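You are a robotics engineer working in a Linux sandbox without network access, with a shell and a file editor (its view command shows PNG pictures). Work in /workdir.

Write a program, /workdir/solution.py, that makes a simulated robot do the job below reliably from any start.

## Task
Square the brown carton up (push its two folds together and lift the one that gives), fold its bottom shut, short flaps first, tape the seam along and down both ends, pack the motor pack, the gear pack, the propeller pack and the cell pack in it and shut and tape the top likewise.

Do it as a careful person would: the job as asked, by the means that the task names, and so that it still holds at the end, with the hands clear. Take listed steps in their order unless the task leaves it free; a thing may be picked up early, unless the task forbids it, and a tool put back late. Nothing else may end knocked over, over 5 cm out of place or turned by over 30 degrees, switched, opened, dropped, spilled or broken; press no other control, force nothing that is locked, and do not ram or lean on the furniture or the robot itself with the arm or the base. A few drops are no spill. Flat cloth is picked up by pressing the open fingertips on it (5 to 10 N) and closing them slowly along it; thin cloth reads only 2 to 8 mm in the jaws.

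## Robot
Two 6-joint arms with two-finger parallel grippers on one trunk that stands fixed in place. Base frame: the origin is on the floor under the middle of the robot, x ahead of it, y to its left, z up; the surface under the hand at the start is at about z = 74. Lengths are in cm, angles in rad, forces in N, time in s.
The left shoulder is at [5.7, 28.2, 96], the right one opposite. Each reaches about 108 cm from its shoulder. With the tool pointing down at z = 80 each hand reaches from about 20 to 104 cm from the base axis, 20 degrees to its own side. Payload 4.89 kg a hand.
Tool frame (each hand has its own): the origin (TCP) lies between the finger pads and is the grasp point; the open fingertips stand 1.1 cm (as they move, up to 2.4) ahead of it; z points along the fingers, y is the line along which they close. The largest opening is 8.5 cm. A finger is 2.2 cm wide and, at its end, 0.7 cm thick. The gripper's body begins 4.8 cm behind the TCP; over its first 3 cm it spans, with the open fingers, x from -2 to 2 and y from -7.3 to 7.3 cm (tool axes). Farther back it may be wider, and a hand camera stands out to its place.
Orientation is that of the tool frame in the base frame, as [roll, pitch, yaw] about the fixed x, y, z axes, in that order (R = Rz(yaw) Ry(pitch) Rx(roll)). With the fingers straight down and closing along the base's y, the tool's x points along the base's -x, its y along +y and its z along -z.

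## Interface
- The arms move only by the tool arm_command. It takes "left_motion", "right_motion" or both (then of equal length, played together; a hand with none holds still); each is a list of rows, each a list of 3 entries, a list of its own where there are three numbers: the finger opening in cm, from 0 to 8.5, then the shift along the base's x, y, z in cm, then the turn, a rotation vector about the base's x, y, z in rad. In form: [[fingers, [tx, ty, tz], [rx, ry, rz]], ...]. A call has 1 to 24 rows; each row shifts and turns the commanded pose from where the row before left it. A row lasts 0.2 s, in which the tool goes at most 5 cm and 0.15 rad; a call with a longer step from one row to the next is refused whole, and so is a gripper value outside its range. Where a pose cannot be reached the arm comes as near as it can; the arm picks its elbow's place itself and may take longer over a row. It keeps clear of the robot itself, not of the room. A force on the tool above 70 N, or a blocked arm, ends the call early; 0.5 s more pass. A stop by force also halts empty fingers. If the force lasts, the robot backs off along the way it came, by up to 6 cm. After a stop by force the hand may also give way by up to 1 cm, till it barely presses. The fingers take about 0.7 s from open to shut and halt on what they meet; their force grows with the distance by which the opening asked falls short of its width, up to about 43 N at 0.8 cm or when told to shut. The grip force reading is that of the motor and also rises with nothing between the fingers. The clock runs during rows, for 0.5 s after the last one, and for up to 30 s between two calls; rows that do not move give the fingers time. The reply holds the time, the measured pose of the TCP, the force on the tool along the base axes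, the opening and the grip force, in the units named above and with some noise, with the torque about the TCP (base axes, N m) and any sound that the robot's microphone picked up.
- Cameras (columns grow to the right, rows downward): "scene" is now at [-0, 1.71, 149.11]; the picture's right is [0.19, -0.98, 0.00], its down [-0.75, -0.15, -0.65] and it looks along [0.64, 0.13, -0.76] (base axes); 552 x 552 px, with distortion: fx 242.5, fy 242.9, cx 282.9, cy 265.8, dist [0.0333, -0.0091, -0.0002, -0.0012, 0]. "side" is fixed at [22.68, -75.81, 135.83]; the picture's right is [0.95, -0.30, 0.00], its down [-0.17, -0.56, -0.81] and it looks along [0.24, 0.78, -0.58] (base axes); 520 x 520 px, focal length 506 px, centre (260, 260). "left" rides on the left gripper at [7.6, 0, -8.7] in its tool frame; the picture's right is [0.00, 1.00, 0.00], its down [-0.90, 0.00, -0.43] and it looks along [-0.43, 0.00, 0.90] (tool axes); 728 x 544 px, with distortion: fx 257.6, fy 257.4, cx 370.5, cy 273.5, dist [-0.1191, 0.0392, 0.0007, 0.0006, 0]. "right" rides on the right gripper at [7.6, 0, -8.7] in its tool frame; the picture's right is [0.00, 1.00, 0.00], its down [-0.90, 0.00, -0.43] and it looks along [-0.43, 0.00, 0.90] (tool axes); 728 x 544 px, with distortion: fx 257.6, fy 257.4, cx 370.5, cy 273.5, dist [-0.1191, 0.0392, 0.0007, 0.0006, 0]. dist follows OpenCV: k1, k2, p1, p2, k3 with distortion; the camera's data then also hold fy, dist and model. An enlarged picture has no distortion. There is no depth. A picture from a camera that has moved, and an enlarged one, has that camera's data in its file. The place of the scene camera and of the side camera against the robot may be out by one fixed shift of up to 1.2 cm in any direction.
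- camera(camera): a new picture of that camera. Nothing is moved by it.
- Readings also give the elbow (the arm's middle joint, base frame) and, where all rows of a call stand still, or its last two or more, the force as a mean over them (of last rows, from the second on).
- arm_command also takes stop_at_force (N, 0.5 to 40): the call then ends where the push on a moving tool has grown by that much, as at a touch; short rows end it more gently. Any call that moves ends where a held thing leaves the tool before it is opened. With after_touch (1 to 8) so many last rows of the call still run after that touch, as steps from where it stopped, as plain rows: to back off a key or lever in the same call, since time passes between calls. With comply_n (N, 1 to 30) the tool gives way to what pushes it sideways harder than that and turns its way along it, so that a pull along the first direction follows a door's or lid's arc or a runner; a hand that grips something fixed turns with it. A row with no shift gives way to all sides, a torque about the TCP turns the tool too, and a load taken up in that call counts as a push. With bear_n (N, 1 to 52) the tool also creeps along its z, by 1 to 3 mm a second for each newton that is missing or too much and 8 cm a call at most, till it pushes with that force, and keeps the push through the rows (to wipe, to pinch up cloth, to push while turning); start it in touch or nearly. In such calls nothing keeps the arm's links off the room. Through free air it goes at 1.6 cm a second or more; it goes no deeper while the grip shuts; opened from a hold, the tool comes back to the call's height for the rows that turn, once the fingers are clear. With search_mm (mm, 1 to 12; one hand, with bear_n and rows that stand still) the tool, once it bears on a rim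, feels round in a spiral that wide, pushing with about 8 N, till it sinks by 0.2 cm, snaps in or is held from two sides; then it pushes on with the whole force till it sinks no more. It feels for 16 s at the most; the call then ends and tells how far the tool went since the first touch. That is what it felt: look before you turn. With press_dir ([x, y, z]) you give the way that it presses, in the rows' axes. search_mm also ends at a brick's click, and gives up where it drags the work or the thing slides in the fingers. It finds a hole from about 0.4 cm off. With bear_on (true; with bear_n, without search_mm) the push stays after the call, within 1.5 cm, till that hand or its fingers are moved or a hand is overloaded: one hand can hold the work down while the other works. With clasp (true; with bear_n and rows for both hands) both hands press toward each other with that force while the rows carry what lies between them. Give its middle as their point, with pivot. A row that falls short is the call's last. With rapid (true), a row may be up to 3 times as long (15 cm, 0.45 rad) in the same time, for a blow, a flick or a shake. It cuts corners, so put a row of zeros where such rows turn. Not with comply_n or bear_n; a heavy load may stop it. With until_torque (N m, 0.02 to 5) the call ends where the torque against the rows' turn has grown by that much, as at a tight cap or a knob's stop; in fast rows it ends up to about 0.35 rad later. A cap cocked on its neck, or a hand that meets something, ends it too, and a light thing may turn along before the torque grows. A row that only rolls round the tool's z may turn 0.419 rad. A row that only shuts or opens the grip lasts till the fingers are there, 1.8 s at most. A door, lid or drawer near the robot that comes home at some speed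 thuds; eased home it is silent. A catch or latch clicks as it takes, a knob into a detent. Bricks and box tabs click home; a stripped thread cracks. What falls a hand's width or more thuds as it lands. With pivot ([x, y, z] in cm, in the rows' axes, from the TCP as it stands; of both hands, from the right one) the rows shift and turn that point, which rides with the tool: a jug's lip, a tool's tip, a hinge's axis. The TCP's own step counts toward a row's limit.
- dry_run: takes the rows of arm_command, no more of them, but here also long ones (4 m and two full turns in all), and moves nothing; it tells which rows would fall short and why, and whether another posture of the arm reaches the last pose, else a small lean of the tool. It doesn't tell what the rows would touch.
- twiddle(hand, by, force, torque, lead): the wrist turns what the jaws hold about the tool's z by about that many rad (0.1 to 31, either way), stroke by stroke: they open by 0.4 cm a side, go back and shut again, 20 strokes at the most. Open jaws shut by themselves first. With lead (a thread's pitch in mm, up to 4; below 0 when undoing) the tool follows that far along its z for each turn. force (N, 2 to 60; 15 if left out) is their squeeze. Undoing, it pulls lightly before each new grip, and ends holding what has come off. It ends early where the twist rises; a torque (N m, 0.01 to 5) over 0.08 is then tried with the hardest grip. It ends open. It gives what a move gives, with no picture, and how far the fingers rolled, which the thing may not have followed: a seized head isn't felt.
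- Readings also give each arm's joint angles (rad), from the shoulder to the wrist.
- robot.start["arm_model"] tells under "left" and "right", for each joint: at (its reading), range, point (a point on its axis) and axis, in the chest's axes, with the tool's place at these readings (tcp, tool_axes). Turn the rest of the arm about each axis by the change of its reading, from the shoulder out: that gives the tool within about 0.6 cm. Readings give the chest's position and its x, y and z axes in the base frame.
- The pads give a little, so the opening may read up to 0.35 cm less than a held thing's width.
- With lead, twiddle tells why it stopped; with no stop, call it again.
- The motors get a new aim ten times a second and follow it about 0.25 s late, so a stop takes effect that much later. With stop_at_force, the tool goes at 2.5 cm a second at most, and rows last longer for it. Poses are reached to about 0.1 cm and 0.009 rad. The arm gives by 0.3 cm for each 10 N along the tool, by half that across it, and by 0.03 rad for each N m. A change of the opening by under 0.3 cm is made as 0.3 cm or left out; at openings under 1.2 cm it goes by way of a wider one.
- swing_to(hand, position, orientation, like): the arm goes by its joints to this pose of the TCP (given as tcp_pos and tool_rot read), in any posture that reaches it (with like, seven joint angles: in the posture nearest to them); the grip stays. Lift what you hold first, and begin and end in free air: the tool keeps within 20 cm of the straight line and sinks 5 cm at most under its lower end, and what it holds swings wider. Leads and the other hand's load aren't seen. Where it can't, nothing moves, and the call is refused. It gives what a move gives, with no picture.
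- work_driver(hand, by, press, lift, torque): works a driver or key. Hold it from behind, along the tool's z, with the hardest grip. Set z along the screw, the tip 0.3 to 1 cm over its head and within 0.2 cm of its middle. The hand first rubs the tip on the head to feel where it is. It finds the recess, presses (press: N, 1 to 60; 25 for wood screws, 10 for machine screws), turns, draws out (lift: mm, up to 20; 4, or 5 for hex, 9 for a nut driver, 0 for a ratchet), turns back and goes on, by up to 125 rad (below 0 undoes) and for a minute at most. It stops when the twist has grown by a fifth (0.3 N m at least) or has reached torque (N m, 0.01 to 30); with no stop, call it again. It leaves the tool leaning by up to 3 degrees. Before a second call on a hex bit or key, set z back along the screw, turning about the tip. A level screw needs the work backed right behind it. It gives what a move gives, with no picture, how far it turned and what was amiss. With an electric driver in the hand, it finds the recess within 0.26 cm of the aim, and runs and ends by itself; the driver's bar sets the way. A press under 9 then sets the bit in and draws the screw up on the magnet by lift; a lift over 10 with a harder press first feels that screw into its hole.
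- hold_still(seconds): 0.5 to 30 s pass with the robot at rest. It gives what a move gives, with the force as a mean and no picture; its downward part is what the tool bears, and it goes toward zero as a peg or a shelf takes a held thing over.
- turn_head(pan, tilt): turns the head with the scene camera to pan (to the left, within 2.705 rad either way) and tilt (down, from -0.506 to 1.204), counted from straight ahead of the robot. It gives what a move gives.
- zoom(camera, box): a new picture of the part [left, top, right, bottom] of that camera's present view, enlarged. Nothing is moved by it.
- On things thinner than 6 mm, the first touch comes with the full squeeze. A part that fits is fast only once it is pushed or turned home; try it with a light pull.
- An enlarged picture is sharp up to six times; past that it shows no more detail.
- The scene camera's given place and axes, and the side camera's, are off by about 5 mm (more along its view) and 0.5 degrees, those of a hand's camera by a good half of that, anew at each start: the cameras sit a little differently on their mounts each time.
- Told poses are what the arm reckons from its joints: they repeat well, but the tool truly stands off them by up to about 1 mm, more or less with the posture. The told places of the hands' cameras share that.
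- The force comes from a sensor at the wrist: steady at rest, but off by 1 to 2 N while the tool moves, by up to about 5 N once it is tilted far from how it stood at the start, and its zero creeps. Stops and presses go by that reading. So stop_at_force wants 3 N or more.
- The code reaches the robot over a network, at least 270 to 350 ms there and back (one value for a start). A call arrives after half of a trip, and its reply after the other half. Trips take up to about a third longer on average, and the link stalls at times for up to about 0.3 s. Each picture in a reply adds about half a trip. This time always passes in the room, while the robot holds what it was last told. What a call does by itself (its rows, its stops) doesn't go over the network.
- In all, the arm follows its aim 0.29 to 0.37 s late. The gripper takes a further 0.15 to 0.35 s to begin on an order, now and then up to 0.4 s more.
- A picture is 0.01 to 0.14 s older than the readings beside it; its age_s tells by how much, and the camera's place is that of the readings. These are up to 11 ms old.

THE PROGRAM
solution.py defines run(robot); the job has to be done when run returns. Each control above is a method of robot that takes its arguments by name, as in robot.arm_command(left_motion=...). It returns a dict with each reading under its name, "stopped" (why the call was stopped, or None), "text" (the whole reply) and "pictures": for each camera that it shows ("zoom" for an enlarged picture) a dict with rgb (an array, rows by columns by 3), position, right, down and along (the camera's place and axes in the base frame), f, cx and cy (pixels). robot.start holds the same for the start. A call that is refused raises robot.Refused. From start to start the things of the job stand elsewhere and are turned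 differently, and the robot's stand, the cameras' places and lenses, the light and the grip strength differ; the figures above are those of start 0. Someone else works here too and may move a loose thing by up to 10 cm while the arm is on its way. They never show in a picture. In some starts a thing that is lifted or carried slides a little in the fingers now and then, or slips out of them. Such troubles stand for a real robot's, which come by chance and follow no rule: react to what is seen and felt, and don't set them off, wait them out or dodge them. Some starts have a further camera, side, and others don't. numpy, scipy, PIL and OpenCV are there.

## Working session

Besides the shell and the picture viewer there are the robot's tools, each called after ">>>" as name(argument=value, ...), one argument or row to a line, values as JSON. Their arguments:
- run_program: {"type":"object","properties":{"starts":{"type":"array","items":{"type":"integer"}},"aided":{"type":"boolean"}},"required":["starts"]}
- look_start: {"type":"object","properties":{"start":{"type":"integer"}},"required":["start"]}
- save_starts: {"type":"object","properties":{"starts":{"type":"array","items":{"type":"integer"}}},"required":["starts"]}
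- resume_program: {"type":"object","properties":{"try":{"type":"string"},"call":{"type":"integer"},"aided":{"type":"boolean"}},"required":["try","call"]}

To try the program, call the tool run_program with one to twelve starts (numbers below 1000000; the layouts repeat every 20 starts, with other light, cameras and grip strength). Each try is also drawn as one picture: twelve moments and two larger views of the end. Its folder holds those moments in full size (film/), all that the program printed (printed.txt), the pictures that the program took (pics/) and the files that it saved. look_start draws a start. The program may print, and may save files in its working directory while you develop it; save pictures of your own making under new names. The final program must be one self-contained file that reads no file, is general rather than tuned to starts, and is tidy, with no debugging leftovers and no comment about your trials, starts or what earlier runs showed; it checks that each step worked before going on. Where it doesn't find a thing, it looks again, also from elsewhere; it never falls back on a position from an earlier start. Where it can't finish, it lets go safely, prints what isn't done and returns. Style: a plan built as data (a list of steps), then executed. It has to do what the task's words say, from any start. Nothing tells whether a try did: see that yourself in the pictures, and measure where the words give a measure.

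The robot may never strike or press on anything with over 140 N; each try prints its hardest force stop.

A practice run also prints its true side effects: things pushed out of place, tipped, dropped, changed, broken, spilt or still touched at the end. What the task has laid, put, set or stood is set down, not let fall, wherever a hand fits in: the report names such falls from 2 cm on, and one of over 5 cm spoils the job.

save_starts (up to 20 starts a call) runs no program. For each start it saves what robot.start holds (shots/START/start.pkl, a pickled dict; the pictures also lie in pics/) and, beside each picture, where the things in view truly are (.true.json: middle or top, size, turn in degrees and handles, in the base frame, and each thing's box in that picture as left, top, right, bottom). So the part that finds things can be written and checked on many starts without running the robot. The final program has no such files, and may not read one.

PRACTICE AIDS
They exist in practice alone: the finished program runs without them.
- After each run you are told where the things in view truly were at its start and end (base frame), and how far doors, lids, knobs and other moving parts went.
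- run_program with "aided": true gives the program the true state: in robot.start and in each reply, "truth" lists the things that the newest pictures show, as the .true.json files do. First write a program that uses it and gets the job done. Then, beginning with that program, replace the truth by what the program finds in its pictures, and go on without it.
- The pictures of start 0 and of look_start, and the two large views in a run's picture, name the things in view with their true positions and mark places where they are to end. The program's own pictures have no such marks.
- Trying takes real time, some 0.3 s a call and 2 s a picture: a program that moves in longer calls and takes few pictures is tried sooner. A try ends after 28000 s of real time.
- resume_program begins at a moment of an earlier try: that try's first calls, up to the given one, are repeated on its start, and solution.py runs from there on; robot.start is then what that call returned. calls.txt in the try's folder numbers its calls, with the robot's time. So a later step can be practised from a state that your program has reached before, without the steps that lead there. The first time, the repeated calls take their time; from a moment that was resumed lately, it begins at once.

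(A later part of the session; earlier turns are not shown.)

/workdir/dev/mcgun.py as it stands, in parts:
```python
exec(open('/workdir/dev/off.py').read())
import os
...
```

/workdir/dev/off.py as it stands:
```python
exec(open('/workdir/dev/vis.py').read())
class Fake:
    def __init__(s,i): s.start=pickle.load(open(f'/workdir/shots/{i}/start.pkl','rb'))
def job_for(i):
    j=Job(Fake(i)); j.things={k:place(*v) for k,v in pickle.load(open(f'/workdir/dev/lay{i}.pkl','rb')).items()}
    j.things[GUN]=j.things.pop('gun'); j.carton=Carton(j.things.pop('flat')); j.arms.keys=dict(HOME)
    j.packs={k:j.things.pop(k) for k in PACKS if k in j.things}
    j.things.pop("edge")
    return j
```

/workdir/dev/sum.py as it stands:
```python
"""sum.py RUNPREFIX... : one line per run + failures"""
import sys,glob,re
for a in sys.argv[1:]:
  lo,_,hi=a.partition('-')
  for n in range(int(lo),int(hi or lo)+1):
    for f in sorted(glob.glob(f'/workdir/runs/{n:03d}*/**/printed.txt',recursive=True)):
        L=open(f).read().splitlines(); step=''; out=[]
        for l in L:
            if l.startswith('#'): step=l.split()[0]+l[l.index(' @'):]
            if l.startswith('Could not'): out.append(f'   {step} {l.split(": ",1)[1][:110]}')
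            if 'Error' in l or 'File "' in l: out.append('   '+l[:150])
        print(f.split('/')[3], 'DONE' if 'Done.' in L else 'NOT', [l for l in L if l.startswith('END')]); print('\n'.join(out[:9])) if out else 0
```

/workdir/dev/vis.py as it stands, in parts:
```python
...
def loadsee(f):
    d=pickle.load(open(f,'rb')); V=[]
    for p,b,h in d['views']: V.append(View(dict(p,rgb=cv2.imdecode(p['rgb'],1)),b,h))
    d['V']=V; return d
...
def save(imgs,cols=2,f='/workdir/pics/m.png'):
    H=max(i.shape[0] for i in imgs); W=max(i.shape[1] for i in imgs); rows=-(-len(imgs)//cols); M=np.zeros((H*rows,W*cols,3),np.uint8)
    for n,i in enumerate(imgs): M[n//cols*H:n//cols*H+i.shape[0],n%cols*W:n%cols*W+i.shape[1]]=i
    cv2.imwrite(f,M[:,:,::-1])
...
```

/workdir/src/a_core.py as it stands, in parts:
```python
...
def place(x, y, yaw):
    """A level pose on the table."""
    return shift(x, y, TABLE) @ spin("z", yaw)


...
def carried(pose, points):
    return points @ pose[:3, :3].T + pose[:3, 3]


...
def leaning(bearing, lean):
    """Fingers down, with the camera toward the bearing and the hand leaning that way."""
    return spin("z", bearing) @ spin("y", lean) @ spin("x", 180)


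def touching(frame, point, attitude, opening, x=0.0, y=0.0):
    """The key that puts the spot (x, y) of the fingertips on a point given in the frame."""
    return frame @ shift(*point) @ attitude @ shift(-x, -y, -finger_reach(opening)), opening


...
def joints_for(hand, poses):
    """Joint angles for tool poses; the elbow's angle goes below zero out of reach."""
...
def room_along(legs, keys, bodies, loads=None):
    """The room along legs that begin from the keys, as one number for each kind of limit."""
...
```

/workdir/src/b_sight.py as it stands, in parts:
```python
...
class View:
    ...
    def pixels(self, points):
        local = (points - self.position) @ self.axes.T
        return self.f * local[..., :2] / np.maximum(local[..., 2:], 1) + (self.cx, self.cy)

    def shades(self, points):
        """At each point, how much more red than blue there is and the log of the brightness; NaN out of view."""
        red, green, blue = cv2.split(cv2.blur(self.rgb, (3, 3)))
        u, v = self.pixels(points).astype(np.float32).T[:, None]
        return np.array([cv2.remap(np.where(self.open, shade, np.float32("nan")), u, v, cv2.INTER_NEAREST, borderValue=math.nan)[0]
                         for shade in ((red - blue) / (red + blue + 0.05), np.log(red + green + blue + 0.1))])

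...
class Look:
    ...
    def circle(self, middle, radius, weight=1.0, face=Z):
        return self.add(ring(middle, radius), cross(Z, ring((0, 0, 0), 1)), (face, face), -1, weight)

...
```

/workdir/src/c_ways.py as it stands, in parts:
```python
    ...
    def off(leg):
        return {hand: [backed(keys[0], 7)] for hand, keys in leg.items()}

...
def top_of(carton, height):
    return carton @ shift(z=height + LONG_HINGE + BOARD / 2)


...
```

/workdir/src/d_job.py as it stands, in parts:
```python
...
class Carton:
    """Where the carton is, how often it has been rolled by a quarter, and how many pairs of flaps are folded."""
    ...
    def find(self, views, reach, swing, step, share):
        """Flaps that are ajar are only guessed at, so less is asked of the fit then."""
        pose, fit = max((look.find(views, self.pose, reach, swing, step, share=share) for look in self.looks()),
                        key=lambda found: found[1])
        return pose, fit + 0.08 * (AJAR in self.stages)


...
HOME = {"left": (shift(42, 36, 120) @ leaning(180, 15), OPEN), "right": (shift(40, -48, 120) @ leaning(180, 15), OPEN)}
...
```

>>> run_program(
  starts=[50,85,66,68],
  aided=true,
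)

```text
start 50: the program ran to its end; ended at 1413 s after 564 calls; force stops 0; side effects: none; picture: runs/074_start50/film.png
truly, at the start (base frame, cm): brown carton middle [52.4, -9.2, 74.2], turned -82.0 degrees; motor pack middle [52.7, 19.3, 75.9], turned 49.0 degrees; brown carton inside top [48.5, -9.7, 81.8], turned -82.0 degrees; gear pack middle [59.5, 13.4, 75.7], turned 49.0 degrees; propeller pack middle [60.6, 28.4, 75.6], turned 49.0 degrees; cell pack middle [67.4, 22.5, 76.0], turned 49.0 degrees; packing tray middle [60.0, 20.9, 74.7], turned -41.0 degrees; brown carton back top flap middle [62.7, -22.9, 75.1], turned to 0.0 degrees (shut 90.0, open 0.0); brown carton back wall middle [54.4, -24.1, 75.1], turned to 178.0 degrees (shut 90.0, open 0.0); brown carton back bottom flap middle [46.1, -25.2, 75.1], turned to 0.0 degrees (shut 90.0, open 0.0); brown carton front top flap middle [60.7, -8.1, 74.2], turned to 0.0 degrees (shut 90.0, open 0.0); brown carton left top flap middle [59.9, -5.1, 74.8], turned to 0.0 degrees (shut 90.0, open 0.0); brown carton left wall middle [52.0, -6.2, 74.8], turned to 2.0 degrees (shut 90.0, open 0.0); brown carton front bottom flap middle [44.1, -10.4, 74.2], turned to 0.0 degrees (shut 90.0, open 0.0); brown carton left bottom flap middle [44.1, -7.3, 74.8], turned to 0.0 degrees (shut 90.0, open 0.0); blue tape gun middle [72.5, -56.1, 76.9], turned 3.0 degrees
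truly, at the end (base frame, cm): brown carton middle [59.1, -22.7, 78.7], turned -117.0 degrees; motor pack middle [54.0, -15.9, 76.2], turned 63.0 degrees; brown carton inside top [52.2, -19.3, 74.8], turned -117.0 degrees; gear pack middle [49.7, -24.2, 76.0], turned 63.0 degrees; propeller pack middle [54.1, -15.8, 78.9], turned 63.0 degrees; cell pack middle [49.8, -23.9, 78.9], turned 60.0 degrees; brown carton right top flap middle [48.9, -25.6, 82.9], turned to 90.0 degrees (shut 90.0, open 0.0)
truly, parts that move: brown carton back top flap turns from 90 (shut) to 0 (open) degrees: 0 at the start, 0 to 90.3 on the way, 90.3 at the end; brown carton back wall turns from 90 (shut) to 0 (open) degrees: 178 at the start, 45 to 178 on the way, 92.4 at the end; brown carton back bottom flap turns from 90 (shut) to 0 (open) degrees: 0 at the start, -14 to 90.3 on the way, 90 at the end; brown carton front top flap turns from 90 (shut) to 0 (open) degrees: 0 at the start, -16.5 to 90.3 on the way, 90.2 at the end; brown carton left top flap turns from 90 (shut) to 0 (open) degrees: 0 at the start, 0 to 94.8 on the way, 90 at the end; brown carton left wall turns from 90 (shut) to 0 (open) degrees: 2 at the start, 2 to 135 on the way, 87.6 at the end; brown carton front bottom flap turns from 90 (shut) to 0 (open) degrees: 0 at the start, 0 to 90.3 on the way, 90 at the end; brown carton left bottom flap turns from 90 (shut) to 0 (open) degrees: 0 at the start, 0 to 90 on the way, 89.7 at the end
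]w2.19 heard: rip
  547 1367s slipping:2243 r2 l[-0.3 2.0 15.8] R[-5.6 -2.0 -1.4]w2.19 heard: rip
  548 1368s slipping:2243 r2 l[0.1 2.4 15.8] R[-5.2 -2.2 -1.7]w2.19 heard: snap, rip
  550 1372s slipping:2243 r7 l[-0.9 1.9 15.5] R[0.6 -1.7 -3.5]w2.19 heard: snap
#35 put the tape gun back after the top @551 1374s
  553 grasp slide -0.0 turn 0.2 fit 0.69 err [0.1 -0.0 0.2]
  555 1387s slipping:2243 r8 l[-2.2 1.4 2.0] R[0.4 0.2 -2.7]w2.19 STOP row 5 (right hand): the force on the tool changed
  558 see_thing tape gun [61.5 -58.4 2.2] fit 0.35 err [-0.7 -0.1 0.0] 0 tilt 0/0
#36 check the top's tape @558 1391s
  561 carton 3,4 moved [0.3 0.1 0.7] fit 0.49 err [0.3 0.0 0.4] bbf=90 btf=90 bw=92 fbf=90 ftf=90 lbf=90 ltf=90 lw=88 rbf=90 rtf=90 rw=88
  563 carton 3,4 moved [-0.3 0.1 1.0] fit 0.31 err [-0.3 0.1 0.7] bbf=90 btf=90 bw=92 fbf=90 ftf=90 lbf=90 ltf=90 lw=88 rbf=90 rtf=90 rw=88
#37 slide the tray back if it was moved @563 1406s
#38 take the hands clear @563 1406s
Done.
END @564 1413s

start 85: the program ran to its end; ended at 1334 s after 544 calls; force stops 1, the hardest at 106 N; side effects: none; picture: runs/074_start85/film.png
truly, at the start (base frame, cm): brown carton middle [46.5, -19.2, 74.2], turned -87.0 degrees; motor pack middle [47.3, 16.5, 75.9], turned -15.0 degrees; brown carton inside top [42.5, -19.4, 81.8], turned -87.0 degrees; gear pack middle [45.1, 7.8, 75.7], turned -15.0 degrees; propeller pack middle [59.0, 13.4, 75.6], turned -15.0 degrees; cell pack middle [56.7, 4.7, 76.0], turned -15.0 degrees; brown carton right top flap middle [55.3, -36.8, 74.4], turned to -0.0 degrees (shut 90.0, open 0.0); brown carton back top flap middle [55.5, -33.8, 75.1], turned to 0.0 degrees (shut 90.0, open 0.0); brown carton right wall middle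 [47.3, -37.2, 74.4], turned to 2.0 degrees (shut 90.0, open 0.0); brown carton back wall middle [47.2, -34.2, 75.1], turned to 178.0 degrees (shut 90.0, open 0.0); packing tray middle [52.0, 10.6, 74.7], turned -105.0 degrees; blue tape gun middle [52.8, -63.1, 76.9], turned -25.0 degrees; brown carton right bottom flap middle [39.3, -37.5, 74.4], turned to -0.0 degrees (shut 90.0, open 0.0); brown carton back bottom flap middle [38.8, -34.5, 75.1], turned to 0.0 degrees (shut 90.0, open 0.0); brown carton front top flap middle [54.9, -18.8, 74.2], turned to 0.0 degrees (shut 90.0, open 0.0); brown carton left top flap middle [54.3, -15.8, 74.8], turned to 0.0 degrees (shut 90.0, open 0.0)
truly, at the end (base frame, cm): brown carton middle [57.7, -26.2, 78.7], turned -122.0 degrees; motor pack middle [53.5, -18.8, 76.2], turned 57.0 degrees; brown carton inside top [51.3, -22.1, 74.8], turned -122.0 degrees; gear pack middle [48.5, -26.9, 76.0], turned -123.0 degrees; propeller pack middle [53.4, -18.5, 78.9], turned 59.0 degrees; cell pack middle [48.7, -26.5, 78.9], turned -123.0 degrees; brown carton right top flap middle [47.3, -28.1, 82.9], turned to 90.0 degrees (shut 90.0, open 0.0); brown carton right wall middle [45.4, -31.4, 78.7], turned to 87.7 degrees (shut 90.0, open 0.0)
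truly, parts that move: brown carton right top flap turns from 90 (shut) to 0 (open) degrees: -0 at the start, -0 to 92 on the way, 90 at the end; brown carton back top flap turns from 90 (shut) to 0 (open) degrees: 0 at the start, 0 to 90.3 on the way, 90.3 at the end; brown carton right wall turns from 90 (shut) to 0 (open) degrees: 2 at the start, 2 to 135 on the way, 87.7 at the end; brown carton back wall turns from 90 (shut) to 0 (open) degrees: 178 at the start, 45 to 178 on the way, 92.3 at the end; brown carton right bottom flap turns from 90 (shut) to 0 (open) degrees: -0 at the start, -0 to 91.8 on the way, 89.7 at the end; brown carton back bottom flap turns from 90 (shut) to 0 (open) degrees: 0 at the start, -13.2 to 90.3 on the way, 90 at the end; brown carton front top flap turns from 90 (shut) to 0 (open) degrees: 0 at the start, -15.6 to 90.3 on the way, 90.2 at the end; brown carton left top flap turns from 90 (shut) to 0 (open) degrees: 0 at the start, 0 to 91.5 on the way, 89.9 at the end
ing tape gun [44.0 -59.3 29.8] fit 0.38 err [-0.2 -0.1 0.3] -0 tilt 176/175
  519 1269s slipping:2243 r15 l[-0.6 -0.2 0.4] R[-0.6 -2.9 -1.4]w2.20 STOP row 7 (right hand): the force on the tool changed
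  522 see_thing tape gun [43.8 -62.9 36.3] fit 0.33 err [0.1 0.0 0.0] 0 tilt 0/0
  526 see_thing tape gun [43.2 -63.1 36.1] fit 0.32 err [-0.4 -0.2 0.0] 0 tilt 0/0
  534 1308s slipping:2243 r13 l[-0.8 -0.1 0.1] R[-0.6 0.1 2.1]w2.20 STOP row 10 (right hand): the force on the tool change
  537 see_thing tape gun [43.5 -60.6 -25.6] fit 0.44 err [-0.0 -0.1 0.0] -1 tilt 0/0
#36 check the top's tape @537 1312s
  540 carton 3,4 moved [0.3 -0.1 0.3] fit 0.39 err [0.2 -0.3 -0.1] bbf=90 btf=90 bw=92 fbf=90 ftf=90 lbf=90 ltf=90 lw=88 rbf=90 rtf=90 rw=88
  542 carton 3,4 moved [-0.2 0.2 0.3] fit 0.47 err [-0.3 0.1 -0.1] bbf=90 btf=90 bw=92 fbf=90 ftf=90 lbf=90 ltf=90 lw=88 rbf=90 rtf=90 rw=88
#37 slide the tray back if it was moved @542 1326s
#38 take the hands clear @542 1326s
Done.
END @544 1334s

start 66: the program ran to its end; ended at 1123 s after 490 calls; force stops 0; side effects: kit cells is still touched; picture: runs/074_start66/film.png
truly, at the start (base frame, cm): brown carton middle [60.8, -29.5, 74.2], turned -101.0 degrees; motor pack middle [65.4, 11.2, 75.9], turned -82.0 degrees; brown carton inside top [56.9, -28.7, 81.8], turned -101.0 degrees; gear pack middle [56.5, 9.9, 75.7], turned -82.0 degrees; propeller pack middle [67.1, -0.6, 75.6], turned -82.0 degrees; cell pack middle [58.2, -1.9, 76.0], turned -82.0 degrees; brown carton back wall middle [58.0, -44.2, 75.1], turned to 178.0 degrees (shut 90.0, open 0.0); brown carton back bottom flap middle [49.8, -42.7, 75.1], turned to 0.0 degrees (shut 90.0, open 0.0); brown carton right wall middle [57.5, -47.2, 74.4], turned to 2.0 degrees (shut 90.0, open 0.0); packing tray middle [61.8, 4.6, 74.7], turned -172.0 degrees; brown carton right bottom flap middle [49.6, -45.7, 74.4], turned to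 -0.0 degrees (shut 90.0, open 0.0); brown carton back top flap middle [66.3, -45.7, 75.1], turned to 0.0 degrees (shut 90.0, open 0.0); brown carton right top flap middle [65.3, -48.6, 74.4], turned to -0.0 degrees (shut 90.0, open 0.0); brown carton front bottom flap middle [52.5, -27.9, 74.2], turned to 0.0 degrees (shut 90.0, open 0.0); brown carton left wall middle [61.3, -26.5, 74.8], turned to 2.0 degrees (shut 90.0, open 0.0); brown carton left bottom flap middle [53.5, -25.0, 74.8], turned to 0.0 degrees (shut 90.0, open 0.0)
truly, at the end (base frame, cm): brown carton middle [52.0, -49.1, 78.7], turned -119.0 degrees; motor pack middle [47.3, -41.7, 76.2], turned -119.0 degrees; brown carton inside top [45.3, -45.4, 74.8], turned -119.0 degrees; gear pack middle [42.8, -49.5, 76.0], turned -119.0 degrees; propeller pack middle [47.4, -41.2, 78.9], turned -119.0 degrees; cell pack middle [45.0, -36.6, 100.8], turned -113.0 degrees; brown carton left top flap middle [50.3, -36.4, 86.7], turned to 1.3 degrees (shut 90.0, open 0.0); brown carton back top flap middle [38.4, -42.2, 87.1], turned to 0.4 degrees (shut 90.0, open 0.0); brown carton front top flap middle [51.9, -49.1, 87.1], turned to 1.2 degrees (shut 90.0, open 0.0); brown carton left wall middle [50.4, -36.3, 78.7], turned to 87.7 degrees (shut 90.0, open 0.0); brown carton right top flap middle [40.0, -55.0, 86.7], turned to 0.0 degrees (shut 90.0, open 0.0); brown carton back wall middle [38.3, -42.1, 78.7], turned to 92.3 degrees (shut 90.0, open 0.0); brown carton left bottom flap middle [48.7, -39.7, 74.5], turned to 89.7 degrees (shut 90.0, open 0.0); brown carton back bottom flap middle [41.7, -44.0, 74.2], turned to 90.0 degrees (shut 90.0, open 0.0); brown carton front bottom flap middle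 [48.7, -47.3, 74.2], turned to 90.0 degrees (shut 90.0, open 0.0); brown carton right wall middle [39.9, -55.0, 78.7], turned to 87.7 degrees (shut 90.0, open 0.0)
truly, parts that move: brown carton back wall turns from 90 (shut) to 0 (open) degrees: 178 at the start, 45 to 178 on the way, 92.3 at the end; brown carton back bottom flap turns from 90 (shut) to 0 (open) degrees: 0 at the start, -13.2 to 90.3 on the way, 90 at the end; brown carton right wall turns from 90 (shut) to 0 (open) degrees: 2 at the start, 2 to 135 on the way, 87.7 at the end; brown carton right bottom flap turns from 90 (shut) to 0 (open) degrees: -0 at the start, -0 to 94.9 on the way, 89.7 at the end; brown carton back top flap turns from 90 (shut) to 0 (open) degrees: 0 at the start, -2.6 to 10.5 on the way, 0.4 at the end; brown carton right top flap turns from 90 (shut) to 0 (open) degrees: -0 at the start, -0 to -0 on the way, 0 at the end; brown carton front bottom flap turns from 90 (shut) to 0 (open) degrees: 0 at the start, 0 to 90.3 on the way, 90 at the end; brown carton left wall turns from 90 (shut) to 0 (open) degrees: 2 at the start, 2 to 135 on the way, 87.7 at the end
ve the cell pack at hand: the left hand fell short of its way.
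#26 have the cell pack at hand @483 1115s
  485 snap F[ 0.66 -8.28  4.7 ] B[-0.08  7.09  4.7 ] L[10.97 -0.52  4.7 ] R[-10.48  -0.72   4.7 ] dyaw 0.8 bbf=90 bw=92 fbf=90 lbf=90 lw=88 rw=88
Could not have the cell pack at hand: the left hand fell short of its way.
#26 have the cell pack at hand @486 1118s
  488 snap F[ 0.66 -8.28  4.7 ] B[-0.08  7.09  4.7 ] L[10.97 -0.52  4.7 ] R[-10.48  -0.72   4.7 ] dyaw 0.8 bbf=90 bw=92 fbf=90 lbf=90 lw=88 rw=88
Could not have the cell pack at hand: the left hand fell short of its way.
Not done: have the cell pack at hand; pack the cell pack; have the tape gun at hand for the top; fold the top's short flaps; fold the top's long flaps; have the tape gun at hand while holding the top; see where the top's seam lies; take the tape gun for the top; tape the top; put the tape gun back after the top; check the top's tape; slide the tray back if it was moved; take the hands clear.
END @490 1123s

start 68: the program ran to its end; ended at 1593 s after 586 calls; force stops 5, the hardest at 96 N; side effects: none; picture: runs/074_start68/film.png
truly, at the start (base frame, cm): brown carton middle [49.0, -13.7, 74.2], turned -91.0 degrees; motor pack middle [55.6, 19.9, 75.9], turned -20.0 degrees; brown carton inside top [45.0, -13.6, 81.8], turned -91.0 degrees; gear pack middle [52.6, 11.4, 75.7], turned -20.0 degrees; propeller pack middle [66.9, 15.9, 75.6], turned -20.0 degrees; cell pack middle [63.9, 7.4, 76.0], turned -20.0 degrees; packing tray middle [59.8, 13.6, 74.7], turned -110.0 degrees; carton leaflet middle [84.1, -23.6, 87.3], turned -96.0 degrees; brown carton back top flap middle [57.2, -28.8, 75.1], turned to 0.0 degrees (shut 90.0, open 0.0); brown carton right top flap middle [56.7, -31.8, 74.4], turned to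 -0.0 degrees (shut 90.0, open 0.0); brown carton back wall middle [48.8, -28.7, 75.1], turned to 178.0 degrees (shut 90.0, open 0.0); brown carton front top flap middle [57.4, -13.8, 74.2], turned to 0.0 degrees (shut 90.0, open 0.0); brown carton right wall middle [48.8, -31.7, 74.4], turned to 2.0 degrees (shut 90.0, open 0.0); brown carton left top flap middle [57.0, -10.8, 74.8], turned to 0.0 degrees (shut 90.0, open 0.0); brown carton left wall middle [49.0, -10.7, 74.8], turned to 2.0 degrees (shut 90.0, open 0.0); brown carton back bottom flap middle [40.4, -28.5, 75.1], turned to 0.0 degrees (shut 90.0, open 0.0)
truly, at the end (base frame, cm): brown carton middle [66.0, -26.6, 78.7], turned -115.0 degrees; motor pack middle [61.3, -19.6, 76.2], turned 65.0 degrees; brown carton inside top [59.1, -23.4, 74.8], turned -115.0 degrees; gear pack middle [57.3, -27.9, 76.0], turned -115.0 degrees; propeller pack middle [61.3, -19.7, 78.9], turned 65.0 degrees; cell pack middle [57.2, -28.1, 78.9], turned -115.0 degrees; brown carton right top flap middle [54.6, -33.1, 86.7], turned to 1.4 degrees (shut 90.0, open 0.0); brown carton left top flap middle [63.5, -13.9, 86.7], turned to 1.4 degrees (shut 90.0, open 0.0); brown carton front top flap middle [65.8, -26.5, 87.1], turned to 4.1 degrees (shut 90.0, open 0.0); brown carton back top flap middle [52.1, -20.4, 87.1], turned to 1.3 degrees (shut 90.0, open 0.0); brown carton right wall middle [54.5, -33.2, 78.7], turned to 88.8 degrees (shut 90.0, open 0.0); brown carton left wall middle [63.5, -13.8, 78.7], turned to 88.8 degrees (shut 90.0, open 0.0); brown carton back wall middle [52.0, -20.4, 78.7], turned to 91.2 degrees (shut 90.0, open 0.0); carton leaflet middle [86.9, -22.2, 87.3], turned -93.0 degrees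; brown carton right bottom flap middle [56.1, -29.7, 74.5], turned to 89.7 degrees (shut 90.0, open 0.0); brown carton left bottom flap middle [62.0, -17.3, 74.5], turned to 89.7 degrees (shut 90.0, open 0.0)
truly, parts that move: brown carton back top flap turns from 90 (shut) to 0 (open) degrees: 0 at the start, -4.2 to 8.5 on the way, 1.3 at the end; brown carton right top flap turns from 90 (shut) to 0 (open) degrees: -0 at the start, -0 to 2.4 on the way, 1.4 at the end; brown carton back wall turns from 90 (shut) to 0 (open) degrees: 178 at the start, 45 to 178 on the way, 91.2 at the end; brown carton front top flap turns from 90 (shut) to 0 (open) degrees: 0 at the start, -0.2 to 18 on the way, 4.1 at the end; brown carton right wall turns from 90 (shut) to 0 (open) degrees: 2 at the start, 2 to 135 on the way, 88.8 at the end; brown carton left top flap turns from 90 (shut) to 0 (open) degrees: 0 at the start, 0 to 2.5 on the way, 1.4 at the end; brown carton left wall turns from 90 (shut) to 0 (open) degrees: 2 at the start, 2 to 135 on the way, 88.8 at the end; brown carton back bottom flap turns from 90 (shut) to 0 (open) degrees: 0 at the start, -12.6 to 90.3 on the way, 90 at the end
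] fit 0.39 err [-0.1 0.3 1.6] bw=91 fbf=90 ftf=4 lbf=90 lw=89 rbf=90 rw=89
  575 carton 3,2.5 moved [0.1 -0.2 -0.9] fit 0.39 err [-0.0 0.1 0.7] bw=91 fbf=90 ftf=4 lbf=90 lw=89 rbf=90 rw=89
  579 1582s slipping:2243 r17 L[3.6 0.3 5.8]w8.57 R[-4.2 2.7 3.9]w0.00 STOP row 9 (right hand): the force on the tool passed 
  580 snap F[ 0.75 -8.4   4.7 ] B[0.6  7.03 4.7 ] L[11.34 -0.72  4.7 ] R[-10.04  -0.57   4.7 ] dyaw -0.7 bw=91 fbf=90 ftf=4 lbf=90 lw=89 rbf=90 rw=89
Could not fold the top's short flaps: a move was stopped in row 9 (right hand): the force on the tool passed its limit at 94 N (the readings are from after the stop); the commanded pose is now the measured one.
Not done: fold the top's short flaps; fold the top's long flaps; have the tape gun at hand while holding the top; see where the top's seam lies; take the tape gun for the top; tape the top; put the tape gun back after the top; check the top's tape; slide the tray back if it was moved; take the hands clear.
END @586 1593s
```

```bash
cd /workdir; python3 dev/sum.py 74 | cut -c1-170
```

```text
074_start50 DONE ['END @564 1413s']
   #14 @126 286s what the right hand held has slipped out.
   #23 @254 620s what the left hand held has slipped out.
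   #27 @337 843s what the left hand held has slipped out.
   #34 @424 1050s the gun does not sit in the fingers as it should.
   #31 @429 1060s what the right hand held has slipped out.
074_start66 NOT ['END @490 1123s']
   #14 @130 289s what the right hand held has slipped out.
   #15 @162 370s the tape is missing on the left seam.
   #21 @294 644s what the left hand held has slipped out.
   #23 @338 753s the left hand fell short of its way.
   #25 @378 861s what the left hand held has slipped out.
   #27 @420 965s the left hand fell short of its way.
   #27 @449 1037s the left hand fell short of its way.
   #26 @474 1106s the left hand fell short of its way.
   #26 @477 1110s the left hand fell short of its way.
074_start68 NOT ['END @586 1593s']
   #13 @83 214s what the right hand held has slipped out.
   #10 @90 225s what the right hand held has slipped out.
   #13 @207 611s what the right hand held has slipped out.
   #12 @256 767s what the right hand held has slipped out.
   #21 @392 1069s what the left hand held has slipped out.
   #27 @472 1269s what the left hand held has slipped out.
   #29 @513 1373s a move was stopped in row 9 (right hand): the force on the tool passed its limit at 91 N (the readings are fro
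   #29 @524 1394s a move was stopped in row 9 (right hand): the force on the tool passed its limit at 92 N (the readings are fro
   #29 @538 1444s a move was stopped in row 9 (right hand): the force on the tool passed its limit at 96 N (the readings are fro
074_start85 DONE ['END @544 1334s']
   #13 @80 209s what the right hand held has slipped out.
   #21 @249 607s what the left hand held has slipped out.
   #25 @322 791s what the left hand held has slipped out.
   #35 @460 1094s a move was stopped in row 21 (right hand): the force on the tool passed its limit at 106 N (the readings are f
   #35 @469 1113s what the right hand held has slipped out.
   #35 @475 1126s what the right hand held has slipped out.
```

```bash
cd /workdir && f=runs/074_start66/printed.txt; awk '/^#1 /{f=1} /^#3 /{f=0} f' $f | cut -c1-150; awk '/^#13 /{f=1} /^#14 /{if(f)exit} f' $f | cut -c1-130 | sed -n 2,30p; awk '/^#19 /{f=1} /^#24 /{if(f)exit} f' $f | cut -c1-150 | grep -v "snap F\|fallen\|STOP.*changed"
```

```text
#1 choose where to work @6 7s
  search room_at_best_places [ 26.   0. -14.] room 2.2 at 3
  search room_at_best_places [ 53. -27.  47.  28.  -0. -15.] room 1.8 at 1
  search room_at_best_places [ 56. -30.  50.  26.   1. -16.] room 2.2 at 23
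  search room_at_best_places [ 61. -30.  88.  33. -10.  33.  12.  32.  -3.  32.   0.] room 2.3 at 18
#2 slide the tray aside if it is in the way @6 7s
  88 grasp slide -0.0 turn 0.0 fit 0.68 err [0.0 0.0 -0.1]
  95 231s slipping:2243 r3 l[-0.2 -0.0 11.2] R[4.3 1.4 -7.6]w2.21 heard: rip
  96 232s slipping:2243 r3 l[-1.5 -0.2 11.5] R[4.6 1.2 -7.9]w2.21 heard: rip
  97 234s slipping:2243 r3 l[-1.2 -0.6 12.0] R[4.0 1.2 -8.2]w2.21 heard: rip
  103 242s slipping:2243 r1 l[-0.6 0.4 8.1] R[0.3 1.4 -4.6]w2.21 heard: rip
  106 246s slipping:2243 r3 l[-0.1 -0.6 7.9] R[1.2 1.4 0.8]w2.21 heard: rip
  107 248s slipping:2243 r2 l[-0.1 0.0 7.9] R[1.3 1.4 3.8]w2.21 heard: rip
  108 250s slipping:2243 r7 L[-0.0 -0.9 -0.3]w6.07 r[0.2 1.5 -5.8] STOP row 3 (left hand): the held thing left the tool; 
  113 257s slipping:2243 r5 l[1.6 0.3 7.7] R[1.5 1.3 5.1]w2.21 heard: rip
  114 259s slipping:2243 r5 l[1.5 0.5 8.3] R[0.9 0.9 -0.5]w2.21 heard: rip
  115 261s slipping:2243 r5 l[1.7 0.5 8.0] R[1.0 1.1 0.5]w2.21 heard: rip
  116 263s slipping:2243 r5 l[1.3 0.0 8.0] R[0.7 1.4 1.6]w2.21 heard: rip
  117 266s slipping:2243 r7 l[1.6 0.6 8.2] R[0.9 1.5 -1.6]w2.21 heard: rip
  119 269s slipping:2243 r7 l[1.7 1.0 8.1] R[0.6 1.8 -2.3]w2.21 heard: rip
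  123 277s slipping:2243 r2 l[2.6 -1.3 13.1] R[-6.1 1.3 -5.7]w2.21 heard: rip
  124 279s slipping:2243 r2 l[2.5 -0.7 13.9] R[-5.7 1.6 -5.7]w2.21 heard: rip
  125 280s slipping:2243 r2 l[2.3 -0.4 13.7] R[-5.4 1.4 -5.6]w2.21 heard: rip
  128 285s slipping:2243 r3 l[1.4 -0.7 13.5] R[-1.8 1.5 -9.1]w2.21 heard: snap
#19 set it down to pack @281 614s
  284 carton 3,2 moved [0.0 -0.1 -1.4] fit 0.60 err [-0.1 -0.1 -1.4] fbf=90 lbf=90 lw=88 rbf=90 rw=88
#20 have the motor pack at hand @291 635s
#21 pack the motor pack @294 644s
  297 see_thing motor pack [65.3 11.0 98.2] fit 0.50 err [-0.1 -0.2 0.0] 0 tilt 0/0
  305 carton 3,2 moved [-0.2 0.0 0.7] fit 0.48 err [-0.2 -0.1 0.2] bbf=90 bw=92 fbf=90 lbf=90 lw=88 rbf=90 rw=88
  306 674s slipping:2238 r1 L[0.7 0.1 0.4]w5.81 r[0.3 -0.1 -2.0] heard: thud
  308 SLIP in travel hand at [ 58.35 -26.72  96.72]
Could not pack the motor pack: what the left hand held has slipped out.
#20 have the motor pack at hand @311 681s
  320 search_for motor pack [58.3 -26.8 51.0] fit 0.39 err [0.2 -0.3 -0.7] 1 tilt 0/0
#21 pack the motor pack @320 713s
  322 see_thing motor pack [58.2 -26.7 50.0] fit 0.50 err [0.1 -0.2 -0.7] 0 tilt 0/0
  330 carton 3,2 moved [-0.1 0.1 -0.0] fit 0.49 err [-0.2 -0.0 0.2] bw=92 fbf=90 lbf=90 lw=88 rbf=90 rw=88
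  336 see_thing motor pack [58.4 -26.8 50.3] fit 0.51 err [0.1 -0.2 -0.8] -1 tilt 0/0
#22 have the gear pack at hand @336 747s
#23 pack the gear pack @338 753s
  341 see_thing gear pack [56.7 9.9 -81.9] fit 0.53 err [0.2 0.0 0.0] 0 tilt 0/0
  350 carton 3,2 moved [-3.6 -0.8 -1.1] fit 0.47 err [-0.1 -0.2 -0.9] bbf=90 bw=92 fbf=90 lw=88 rbf=90 rw=88
  353 carton 3,2 moved [-3.5 -0.6 0.4] fit 0.35 err [-0.0 0.1 0.5] bbf=90 bw=92 fbf=90 lw=88 rbf=90 rw=88
  356 carton 3,2 moved [0.1 0.1 -0.2] fit 0.29 err [0.1 0.1 0.4] bbf=90 bw=92 fbf=90 lw=88 rbf=90 rw=88
Could not pack the gear pack: the left hand fell short of its way.
#22 have the gear pack at hand @364 811s
  367 ready_pack gear pack [58.2 -3.0 -81.4] fit 0.08 err [7.4 33.8 -0.3] 48 tilt 0/0
  375 search_for gear pack [50.9 -37.2 -128.6] fit 0.41 err [0.1 -0.4 -0.7] 0 tilt 0/0
  search drag [ 1.  3. 67. 12.] room -1.0 at 2
#23 pack the gear pack @375 848s
```

```bash
cd /workdir && f=runs/074_start66/printed.txt; awk '/^#14 /{f=1} /^#16 /{if(f)exit} f' $f | cut -c1-130 | grep -v "snap F\|fallen\|STOP.*changed\|heard: rip" | head -32;  awk '/^#23 .*@375/{f=1} f' $f | cut -c1-120 | grep -v "snap F\|fallen\|STOP.*changed" | head -40
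```

```text
#14 put the tape gun back after the bottom @130 289s
  132 grasp slide 0.0 turn -0.3 fit 0.63 err [0.0 -0.1 -0.1]
  135 SLIP in lay_gun_down hand at [ 58.01 -68.88  83.15]
Could not put the tape gun back after the bottom: what the right hand held has slipped out.
#14 put the tape gun back after the bottom @139 307s
  140 see_thing tape gun [54.9 -71.3 165.1] fit 0.04 err [-12.2 3.8 1.0] -176 tilt 165/0
  147 search_for tape gun [50.1 -69.8 -20.0] fit 0.39 err [0.1 -0.1 0.0] -1 tilt 0/0
  151 see_thing tape gun [50.0 -69.9 -18.7] fit 0.45 err [-0.0 0.1 0.0] 0 tilt 0/0
  159 366s slipping:2243 r13 l[0.7 0.2 0.5] R[0.2 -1.2 -3.3]w2.21 STOP row 10 (right hand): the force on the tool change
  162 see_thing tape gun [54.2 -67.9 -16.7] fit 0.42 err [0.2 -0.1 0.0] -1 tilt 0/0
#15 check the bottom's tape @162 370s
  164 carton 1,2 moved [0.1 0.5 0.8] fit 0.41 err [0.3 -0.4 -0.4] bbf=90 bw=92 fbf=90 lbf=90 lw=88 rbf=90 rw=88
Could not check the bottom's tape: the tape is missing on the left seam.
#10 have the tape gun at hand while holding the bottom @168 383s
#11 see where the bottom's seam lies @168 383s
  170 carton 1,2 moved [0.3 0.6 -0.5] fit 0.35 err [0.5 -0.3 -1.8] bbf=90 bw=92 fbf=90 lbf=90 lw=88 rbf=90 rw=88
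  173 carton 1,2 moved [-0.2 0.9 0.9] fit 0.27 err [0.0 -0.1 -0.4] bbf=90 bw=92 fbf=90 lbf=90 lw=88 rbf=90 rw=88
#12 take the tape gun for the bottom @173 394s
  176 see_thing tape gun [53.4 -67.7 -16.5] fit 0.42 err [-0.7 0.2 0.0] -0 tilt 0/0
  181 grasp slide 0.7 turn -0.3 fit 0.65 err [-0.1 0.0 0.0]
#13 tape the bottom @183 420s
  192 grasp slide -0.0 turn 0.8 fit 0.66 err [0.0 -0.0 0.2]
  235 508s slipping:2243 r3 l[1.4 -0.2 14.3] R[-2.5 1.1 -8.7]w2.21 heard: snap
  237 513s slipping:2243 r5 L[0.6 0.1 -0.2]w6.04 r[0.2 1.4 -8.1] STOP row 3 (left hand): the held thing left the tool; 
#14 put the tape gun back after the bottom @238 514s
  240 grasp slide 0.1 turn -0.1 fit 0.62 err [0.1 -0.2 0.1]
  245 see_thing tape gun [53.9 -67.9 -16.5] fit 0.40 err [-0.1 -0.0 0.0] 1 tilt 0/0
#15 check the bottom's tape @245 529s
  248 carton 1,2 moved [0.2 -0.3 -0.3] fit 0.43 err [0.3 -0.3 -0.6] bbf=90 bw=92 fbf=90 lbf=90 lw=88 rbf=90 rw=88
  250 carton 1,2 moved [-0.0 0.0 0.0] fit 0.33 err [0.0 0.0 -0.4] bbf=90 bw=92 fbf=90 lbf=90 lw=88 rbf=90 rw=88
#23 pack the gear pack @375 848s
#24 have the propeller pack at hand @375 848s
#25 pack the propeller pack @378 861s
  381 see_thing propeller pack [67.1 -1.0 98.1] fit 0.50 err [-0.0 -0.4 0.0] 0 tilt 0/0
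  387 885s slipping:2238 r16 L[0.4 0.2 0.2]w6.47 r[-0.2 0.5 -1.7] heard: thud
  389 SLIP in travel hand at [ 67.44 -14.1  112.55]
Could not pack the propeller pack: what the left hand held has slipped out.
#24 have the propeller pack at hand @392 893s
  402 search_for propeller pack [69.5 -11.5 104.2] fit 0.30 err [0.2 -0.5 -0.7] -3 tilt 0/10
#25 pack the propeller pack @402 922s
  404 see_thing propeller pack [69.4 -11.4 105.1] fit 0.37 err [0.1 -0.4 -0.7] -2 tilt 0/10
  412 carton 3,2 moved [-0.1 -0.1 0.2] fit 0.36 err [-0.1 0.0 0.5] bbf=90 bw=92 fbf=90 lbf=90 lw=88 rw=88
  418 see_thing propeller pack [56.8 -29.7 51.8] fit 0.50 err [-0.1 -0.3 -0.2] 1 tilt 0/0
#26 have the cell pack at hand @418 958s
#27 pack the cell pack @420 965s
  422 see_thing cell pack [58.4 -1.9 -81.0] fit 0.46 err [0.2 -0.0 0.0] 1 tilt 0/0
  431 carton 3,2 moved [-8.1 -0.8 3.3] fit 0.31 err [-0.0 0.3 -0.1] bbf=90 bw=92 fbf=90 lbf=90 lw=88 rw=88
  433 carton 3,2 moved [-8.0 -0.9 3.0] fit 0.32 err [0.0 0.3 -0.5] bbf=90 bw=92 fbf=90 lbf=90 lw=88 rw=88
  436 carton 3,2 moved [0.0 -0.0 0.2] fit 0.28 err [0.0 0.2 -0.3] bbf=90 bw=92 fbf=90 lbf=90 lw=88 rbf=90 rw=88
  438 carton 3,2 moved [0.1 -0.1 0.2] fit 0.33 err [0.1 0.2 -0.3] bbf=90 bw=92 lbf=90 lw=88 rbf=90 rw=88
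Could not pack the cell pack: the left hand fell short of its way.
#26 have the cell pack at hand @442 1011s
  445 1028s slipping:2243 r24 L[0.8 0.6 -0.9]w5.21 r[0.4 -0.1 -1.5] STOP row 24 (left hand): the force on the tool chang
#27 pack the cell pack @449 1037s
  451 see_thing cell pack [58.6 -1.8 -80.0] fit 0.45 err [0.3 -0.0 0.0] 1 tilt 0/0
  460 carton 3,2 moved [-7.0 0.1 4.6] fit 0.18 err [-0.1 0.1 -2.7] bbf=90 bw=92 fbf=90 lbf=90 lw=88 rbf=90 rw=88
  462 carton 3,2 moved [-6.7 0.3 4.9] fit 0.21 err [0.2 0.3 -2.4] bbf=90 bw=92 fbf=90 lbf=90 lw=88 rw=88
  465 carton 3,2 moved [-0.3 0.7 4.4] fit 0.19 err [-0.1 0.8 2.0] bbf=90 bw=92 fbf=90 lbf=90 lw=88 rbf=90 rw=88
  470 carton 3,2 moved [-0.4 0.8 0.5] fit 0.23 err [-0.2 0.9 -1.8] bbf=90 bw=92 lbf=90 lw=88 rbf=90 rw=88
Could not pack the cell pack: the left hand fell short of its way.
#26 have the cell pack at hand @474 1106s
Could not have the cell pack at hand: the left hand fell short of its way.
#26 have the cell pack at hand @477 1110s
Could not have the cell pack at hand: the left hand fell short of its way.
#26 have the cell pack at hand @480 1112s
Could not have the cell pack at hand: the left hand fell short of its way.
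#26 have the cell pack at hand @483 1115s
Could not have the cell pack at hand: the left hand fell short of its way.
#26 have the cell pack at hand @486 1118s
Could not have the cell pack at hand: the left hand fell short of its way.
```

```bash
cd /workdir && grep -n -A10 "def working_room" backup/src_060/d_job.py | cut -c1-170; grep -n "room_at_best\|search choose" runs/060_start26/printed.txt | head -4; cat > /tmp/a.py <<'E'
exec(open('/workdir/dev/off.py').read())
out=[]
for n in (164,248):
    d=loadsee(f'/workdir/runs/074_start66/see{n}.pkl'); v=d['V'][0]
    img=(v.rgb*255).astype(np.uint8).copy(); c=Carton(*d['carton']); pose,_=c.find([v],3,8,0.8,0.15); top=top_of(pose,c.height); end=1
    for part, points in (("seam", [(end * x, 0, 0) for x in (1, 3.5, 6, 8.5)]),("end", [(end * 10.7, 0, -z) for z in (2.2, 3.1, 4)])):
        left, *lane, right = (v.shades(carried(top, np.array(points) + Y * y)) for y in (-5, -1.2, 0, 1.2, 5))
        redder, brighter = (np.array(lane) - (left + right) / 2).transpose(1, 0, 2)
        print(part,redder.round(2).tolist(),brighter.round(2).tolist())
        for y in (-5, -1.2, 0, 1.2, 5):
            for u in v.pixels(carried(top, np.array(points) + Y * y)): cv2.circle(img,tuple(u.astype(int)),1,(0,0,255),-1)
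    out.append(cv2.resize(img[100:420,200:540],None,fx=1.4,fy=1.4))
save(out,2)
E
python3 /tmp/a.py
```

```text
291:    def working_room(self, height, x, y, yaw, gun_lean, *standing):
292-        pose, grasp = place(x, y, yaw), gun_grasp(gun_lean)
293-        crept = pose @ CREEP[height]
294-        bodies, holding = self.fixtures(gun=False), {"right": gun_load(grasp)}
295-        legs = [*short_flap_legs(pose, height).values(), *long_flap_legs(crept, height).values()]
296-        return np.concatenate([self.standing_room(Carton(pose, 1)) - 2,
297-                               self.standing_up_room(self.things[GUN], grasp, Carton(pose, 1, 2), HOME, *standing),
298-                               room_along(legs, HOME, bodies),
299-                               room_along(taping_outline(top_of(crept, height), grasp), last_keys(legs, HOME), bodies, holding)])
300-
301-    def carrying_room(self, start, end, grips):
5:  search choose_places [ 54. -28.  49.  31.   1. -17.] room 1.8 at 15
6:  search choose_places [ 55. -30.  50.  26.   1. -13.] room 2.2 at 5
7:  search choose_places [ 59. -32.  87.  33. -10.  32.  11.  31.  -6.  31.   4.] room 2.6 at 18
seam [[0.10999999940395355, 0.11999999731779099, 0.18000000715255737, 0.25], [0.019999999552965164, 0.07000000029802322, 0.12999999523162842, 0.18000000715255737], [-0.05999999865889549, 0.029999999329447746, 0.09000000357627869, 0.14000000059604645]] [[-0.029999999329447746, -0.03999999910593033, -0.10000000149011612, -0.11999999731779099], [0.05000000074505806, 0.0, -0.07000000029802322, -0.07000000029802322], [0.11999999731779099, 0.03999999910593033, -0.029999999329447746, -0.05000000074505806]]
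end [[0.3199999928474426, 0.30000001192092896, 0.3100000023841858], [0.3100000023841858, 0.3100000023841858, 0.3100000023841858], [0.3199999928474426, 0.3100000023841858, 0.3100000023841858]] [[-0.11999999731779099, -0.09000000357627869, -0.07999999821186066], [-0.12999999523162842, -0.10999999940395355, -0.09000000357627869], [-0.14000000059604645, -0.11999999731779099, -0.10999999940395355]]
seam [[0.18000000715255737, 0.18000000715255737, 0.2199999988079071, 0.25999999046325684], [0.09000000357627869, 0.09000000357627869, 0.14000000059604645, 0.1899999976158142], [0.029999999329447746, 0.03999999910593033, 0.05999999865889549, 0.14000000059604645]] [[-0.09000000357627869, -0.09000000357627869, -0.12999999523162842, -0.12999999523162842], [-0.019999999552965164, -0.009999999776482582, -0.07999999821186066, -0.09000000357627869], [0.019999999552965164, 0.029999999329447746, 0.0, -0.05999999865889549]]
end [[0.3100000023841858, 0.3100000023841858, 0.30000001192092896], [0.3100000023841858, 0.30000001192092896, 0.30000001192092896], [0.3199999928474426, 0.3100000023841858, 0.30000001192092896]] [[-0.10999999940395355, -0.10000000149011612, -0.09000000357627869], [-0.10000000149011612, -0.09000000357627869, -0.10000000149011612], [-0.10999999940395355, -0.10000000149011612, -0.10000000149011612]]
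```

View /workdir/pics/m.png

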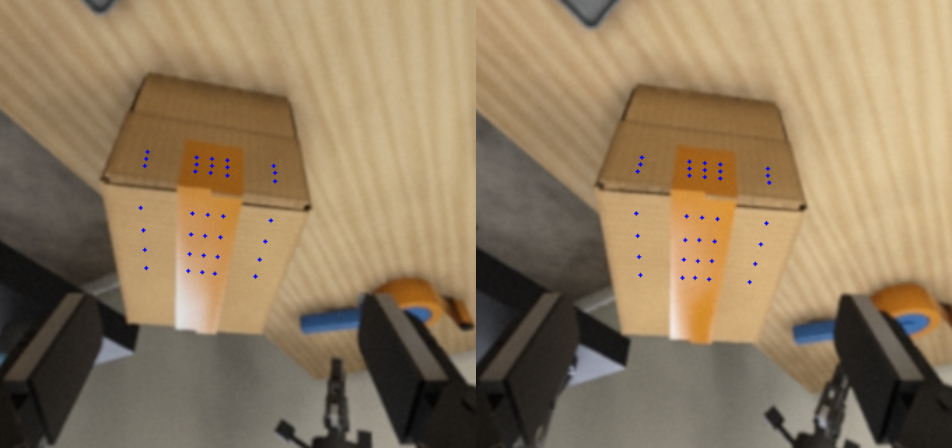

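```bash
cd /workdir && grep -n -A42 "def pack(self" backup/src_060/d_job.py | cut -c1-170 | grep -n -i "lean\|key_at\|touching\|search" ; grep -n "PACK_ENDS\|PACK_SPOT\|PILE" backup/src_060/*.py | head -5 | cut -c1-200; cat > /tmp/a.py <<'E'
exec(open('/workdir/dev/off.py').read())
c=place(56,-30,50)
for end in (1,-1):
  for b in (0,180):
    for h in (20,9,1.7):
        k=touching(c,(4.6*end,0,h),leaning(b,0),5)
        print(end,b,h,room_along([{'left':[k]}],HOME,[]).round(1),joints_for('left',k[0][None])[0].round(2))
E
python3 /tmp/a.py
```

```text
1 0 20 [ 4.7 25.1 35.8 26.1 15.2] [ 0.76  1.03  0.48  1.51  1.57 -1.51]
1 0 9 [ 9.1 25.1 30.2 15.1 15.3] [ 0.76  1.06  0.71  1.76  1.57 -1.51]
1 0 1.7 [10.4 25.1 30.2  7.8 15.1] [ 0.76  1.12  0.77  1.89  1.57 -1.51]
1 180 20 [ 4.7 25.1 34.3 26.1 15.2] [0.76 1.03 0.48 1.51 1.57 1.63]
1 180 9 [ 9.1 25.1 30.2 15.1 15.3] [0.76 1.06 0.71 1.76 1.57 1.63]
1 180 1.7 [10.4 25.1 30.2  7.8 15.1] [0.76 1.12 0.77 1.89 1.57 1.63]
-1 0 20 [-3.6 25.1 30.3 26.1  9.7] [ 0.86  1.24  0.07  1.31  1.57 -1.41]
-1 0 9 [ 5.2 25.1 25.  15.1 11.5] [ 0.86  1.16  0.51  1.67  1.57 -1.41]
-1 0 1.7 [ 6.8 25.1 25.   7.8 11.5] [ 0.86  1.21  0.59  1.8   1.57 -1.41]
-1 180 20 [-3.6 25.1 28.4 26.1  9.7] [0.86 1.24 0.07 1.31 1.57 1.74]
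-1 180 9 [ 5.2 25.1 25.  15.1 11.5] [0.86 1.16 0.51 1.67 1.57 1.74]
-1 180 1.7 [ 6.8 25.1 25.   7.8 11.5] [0.86 1.21 0.59 1.8  1.57 1.74]
```

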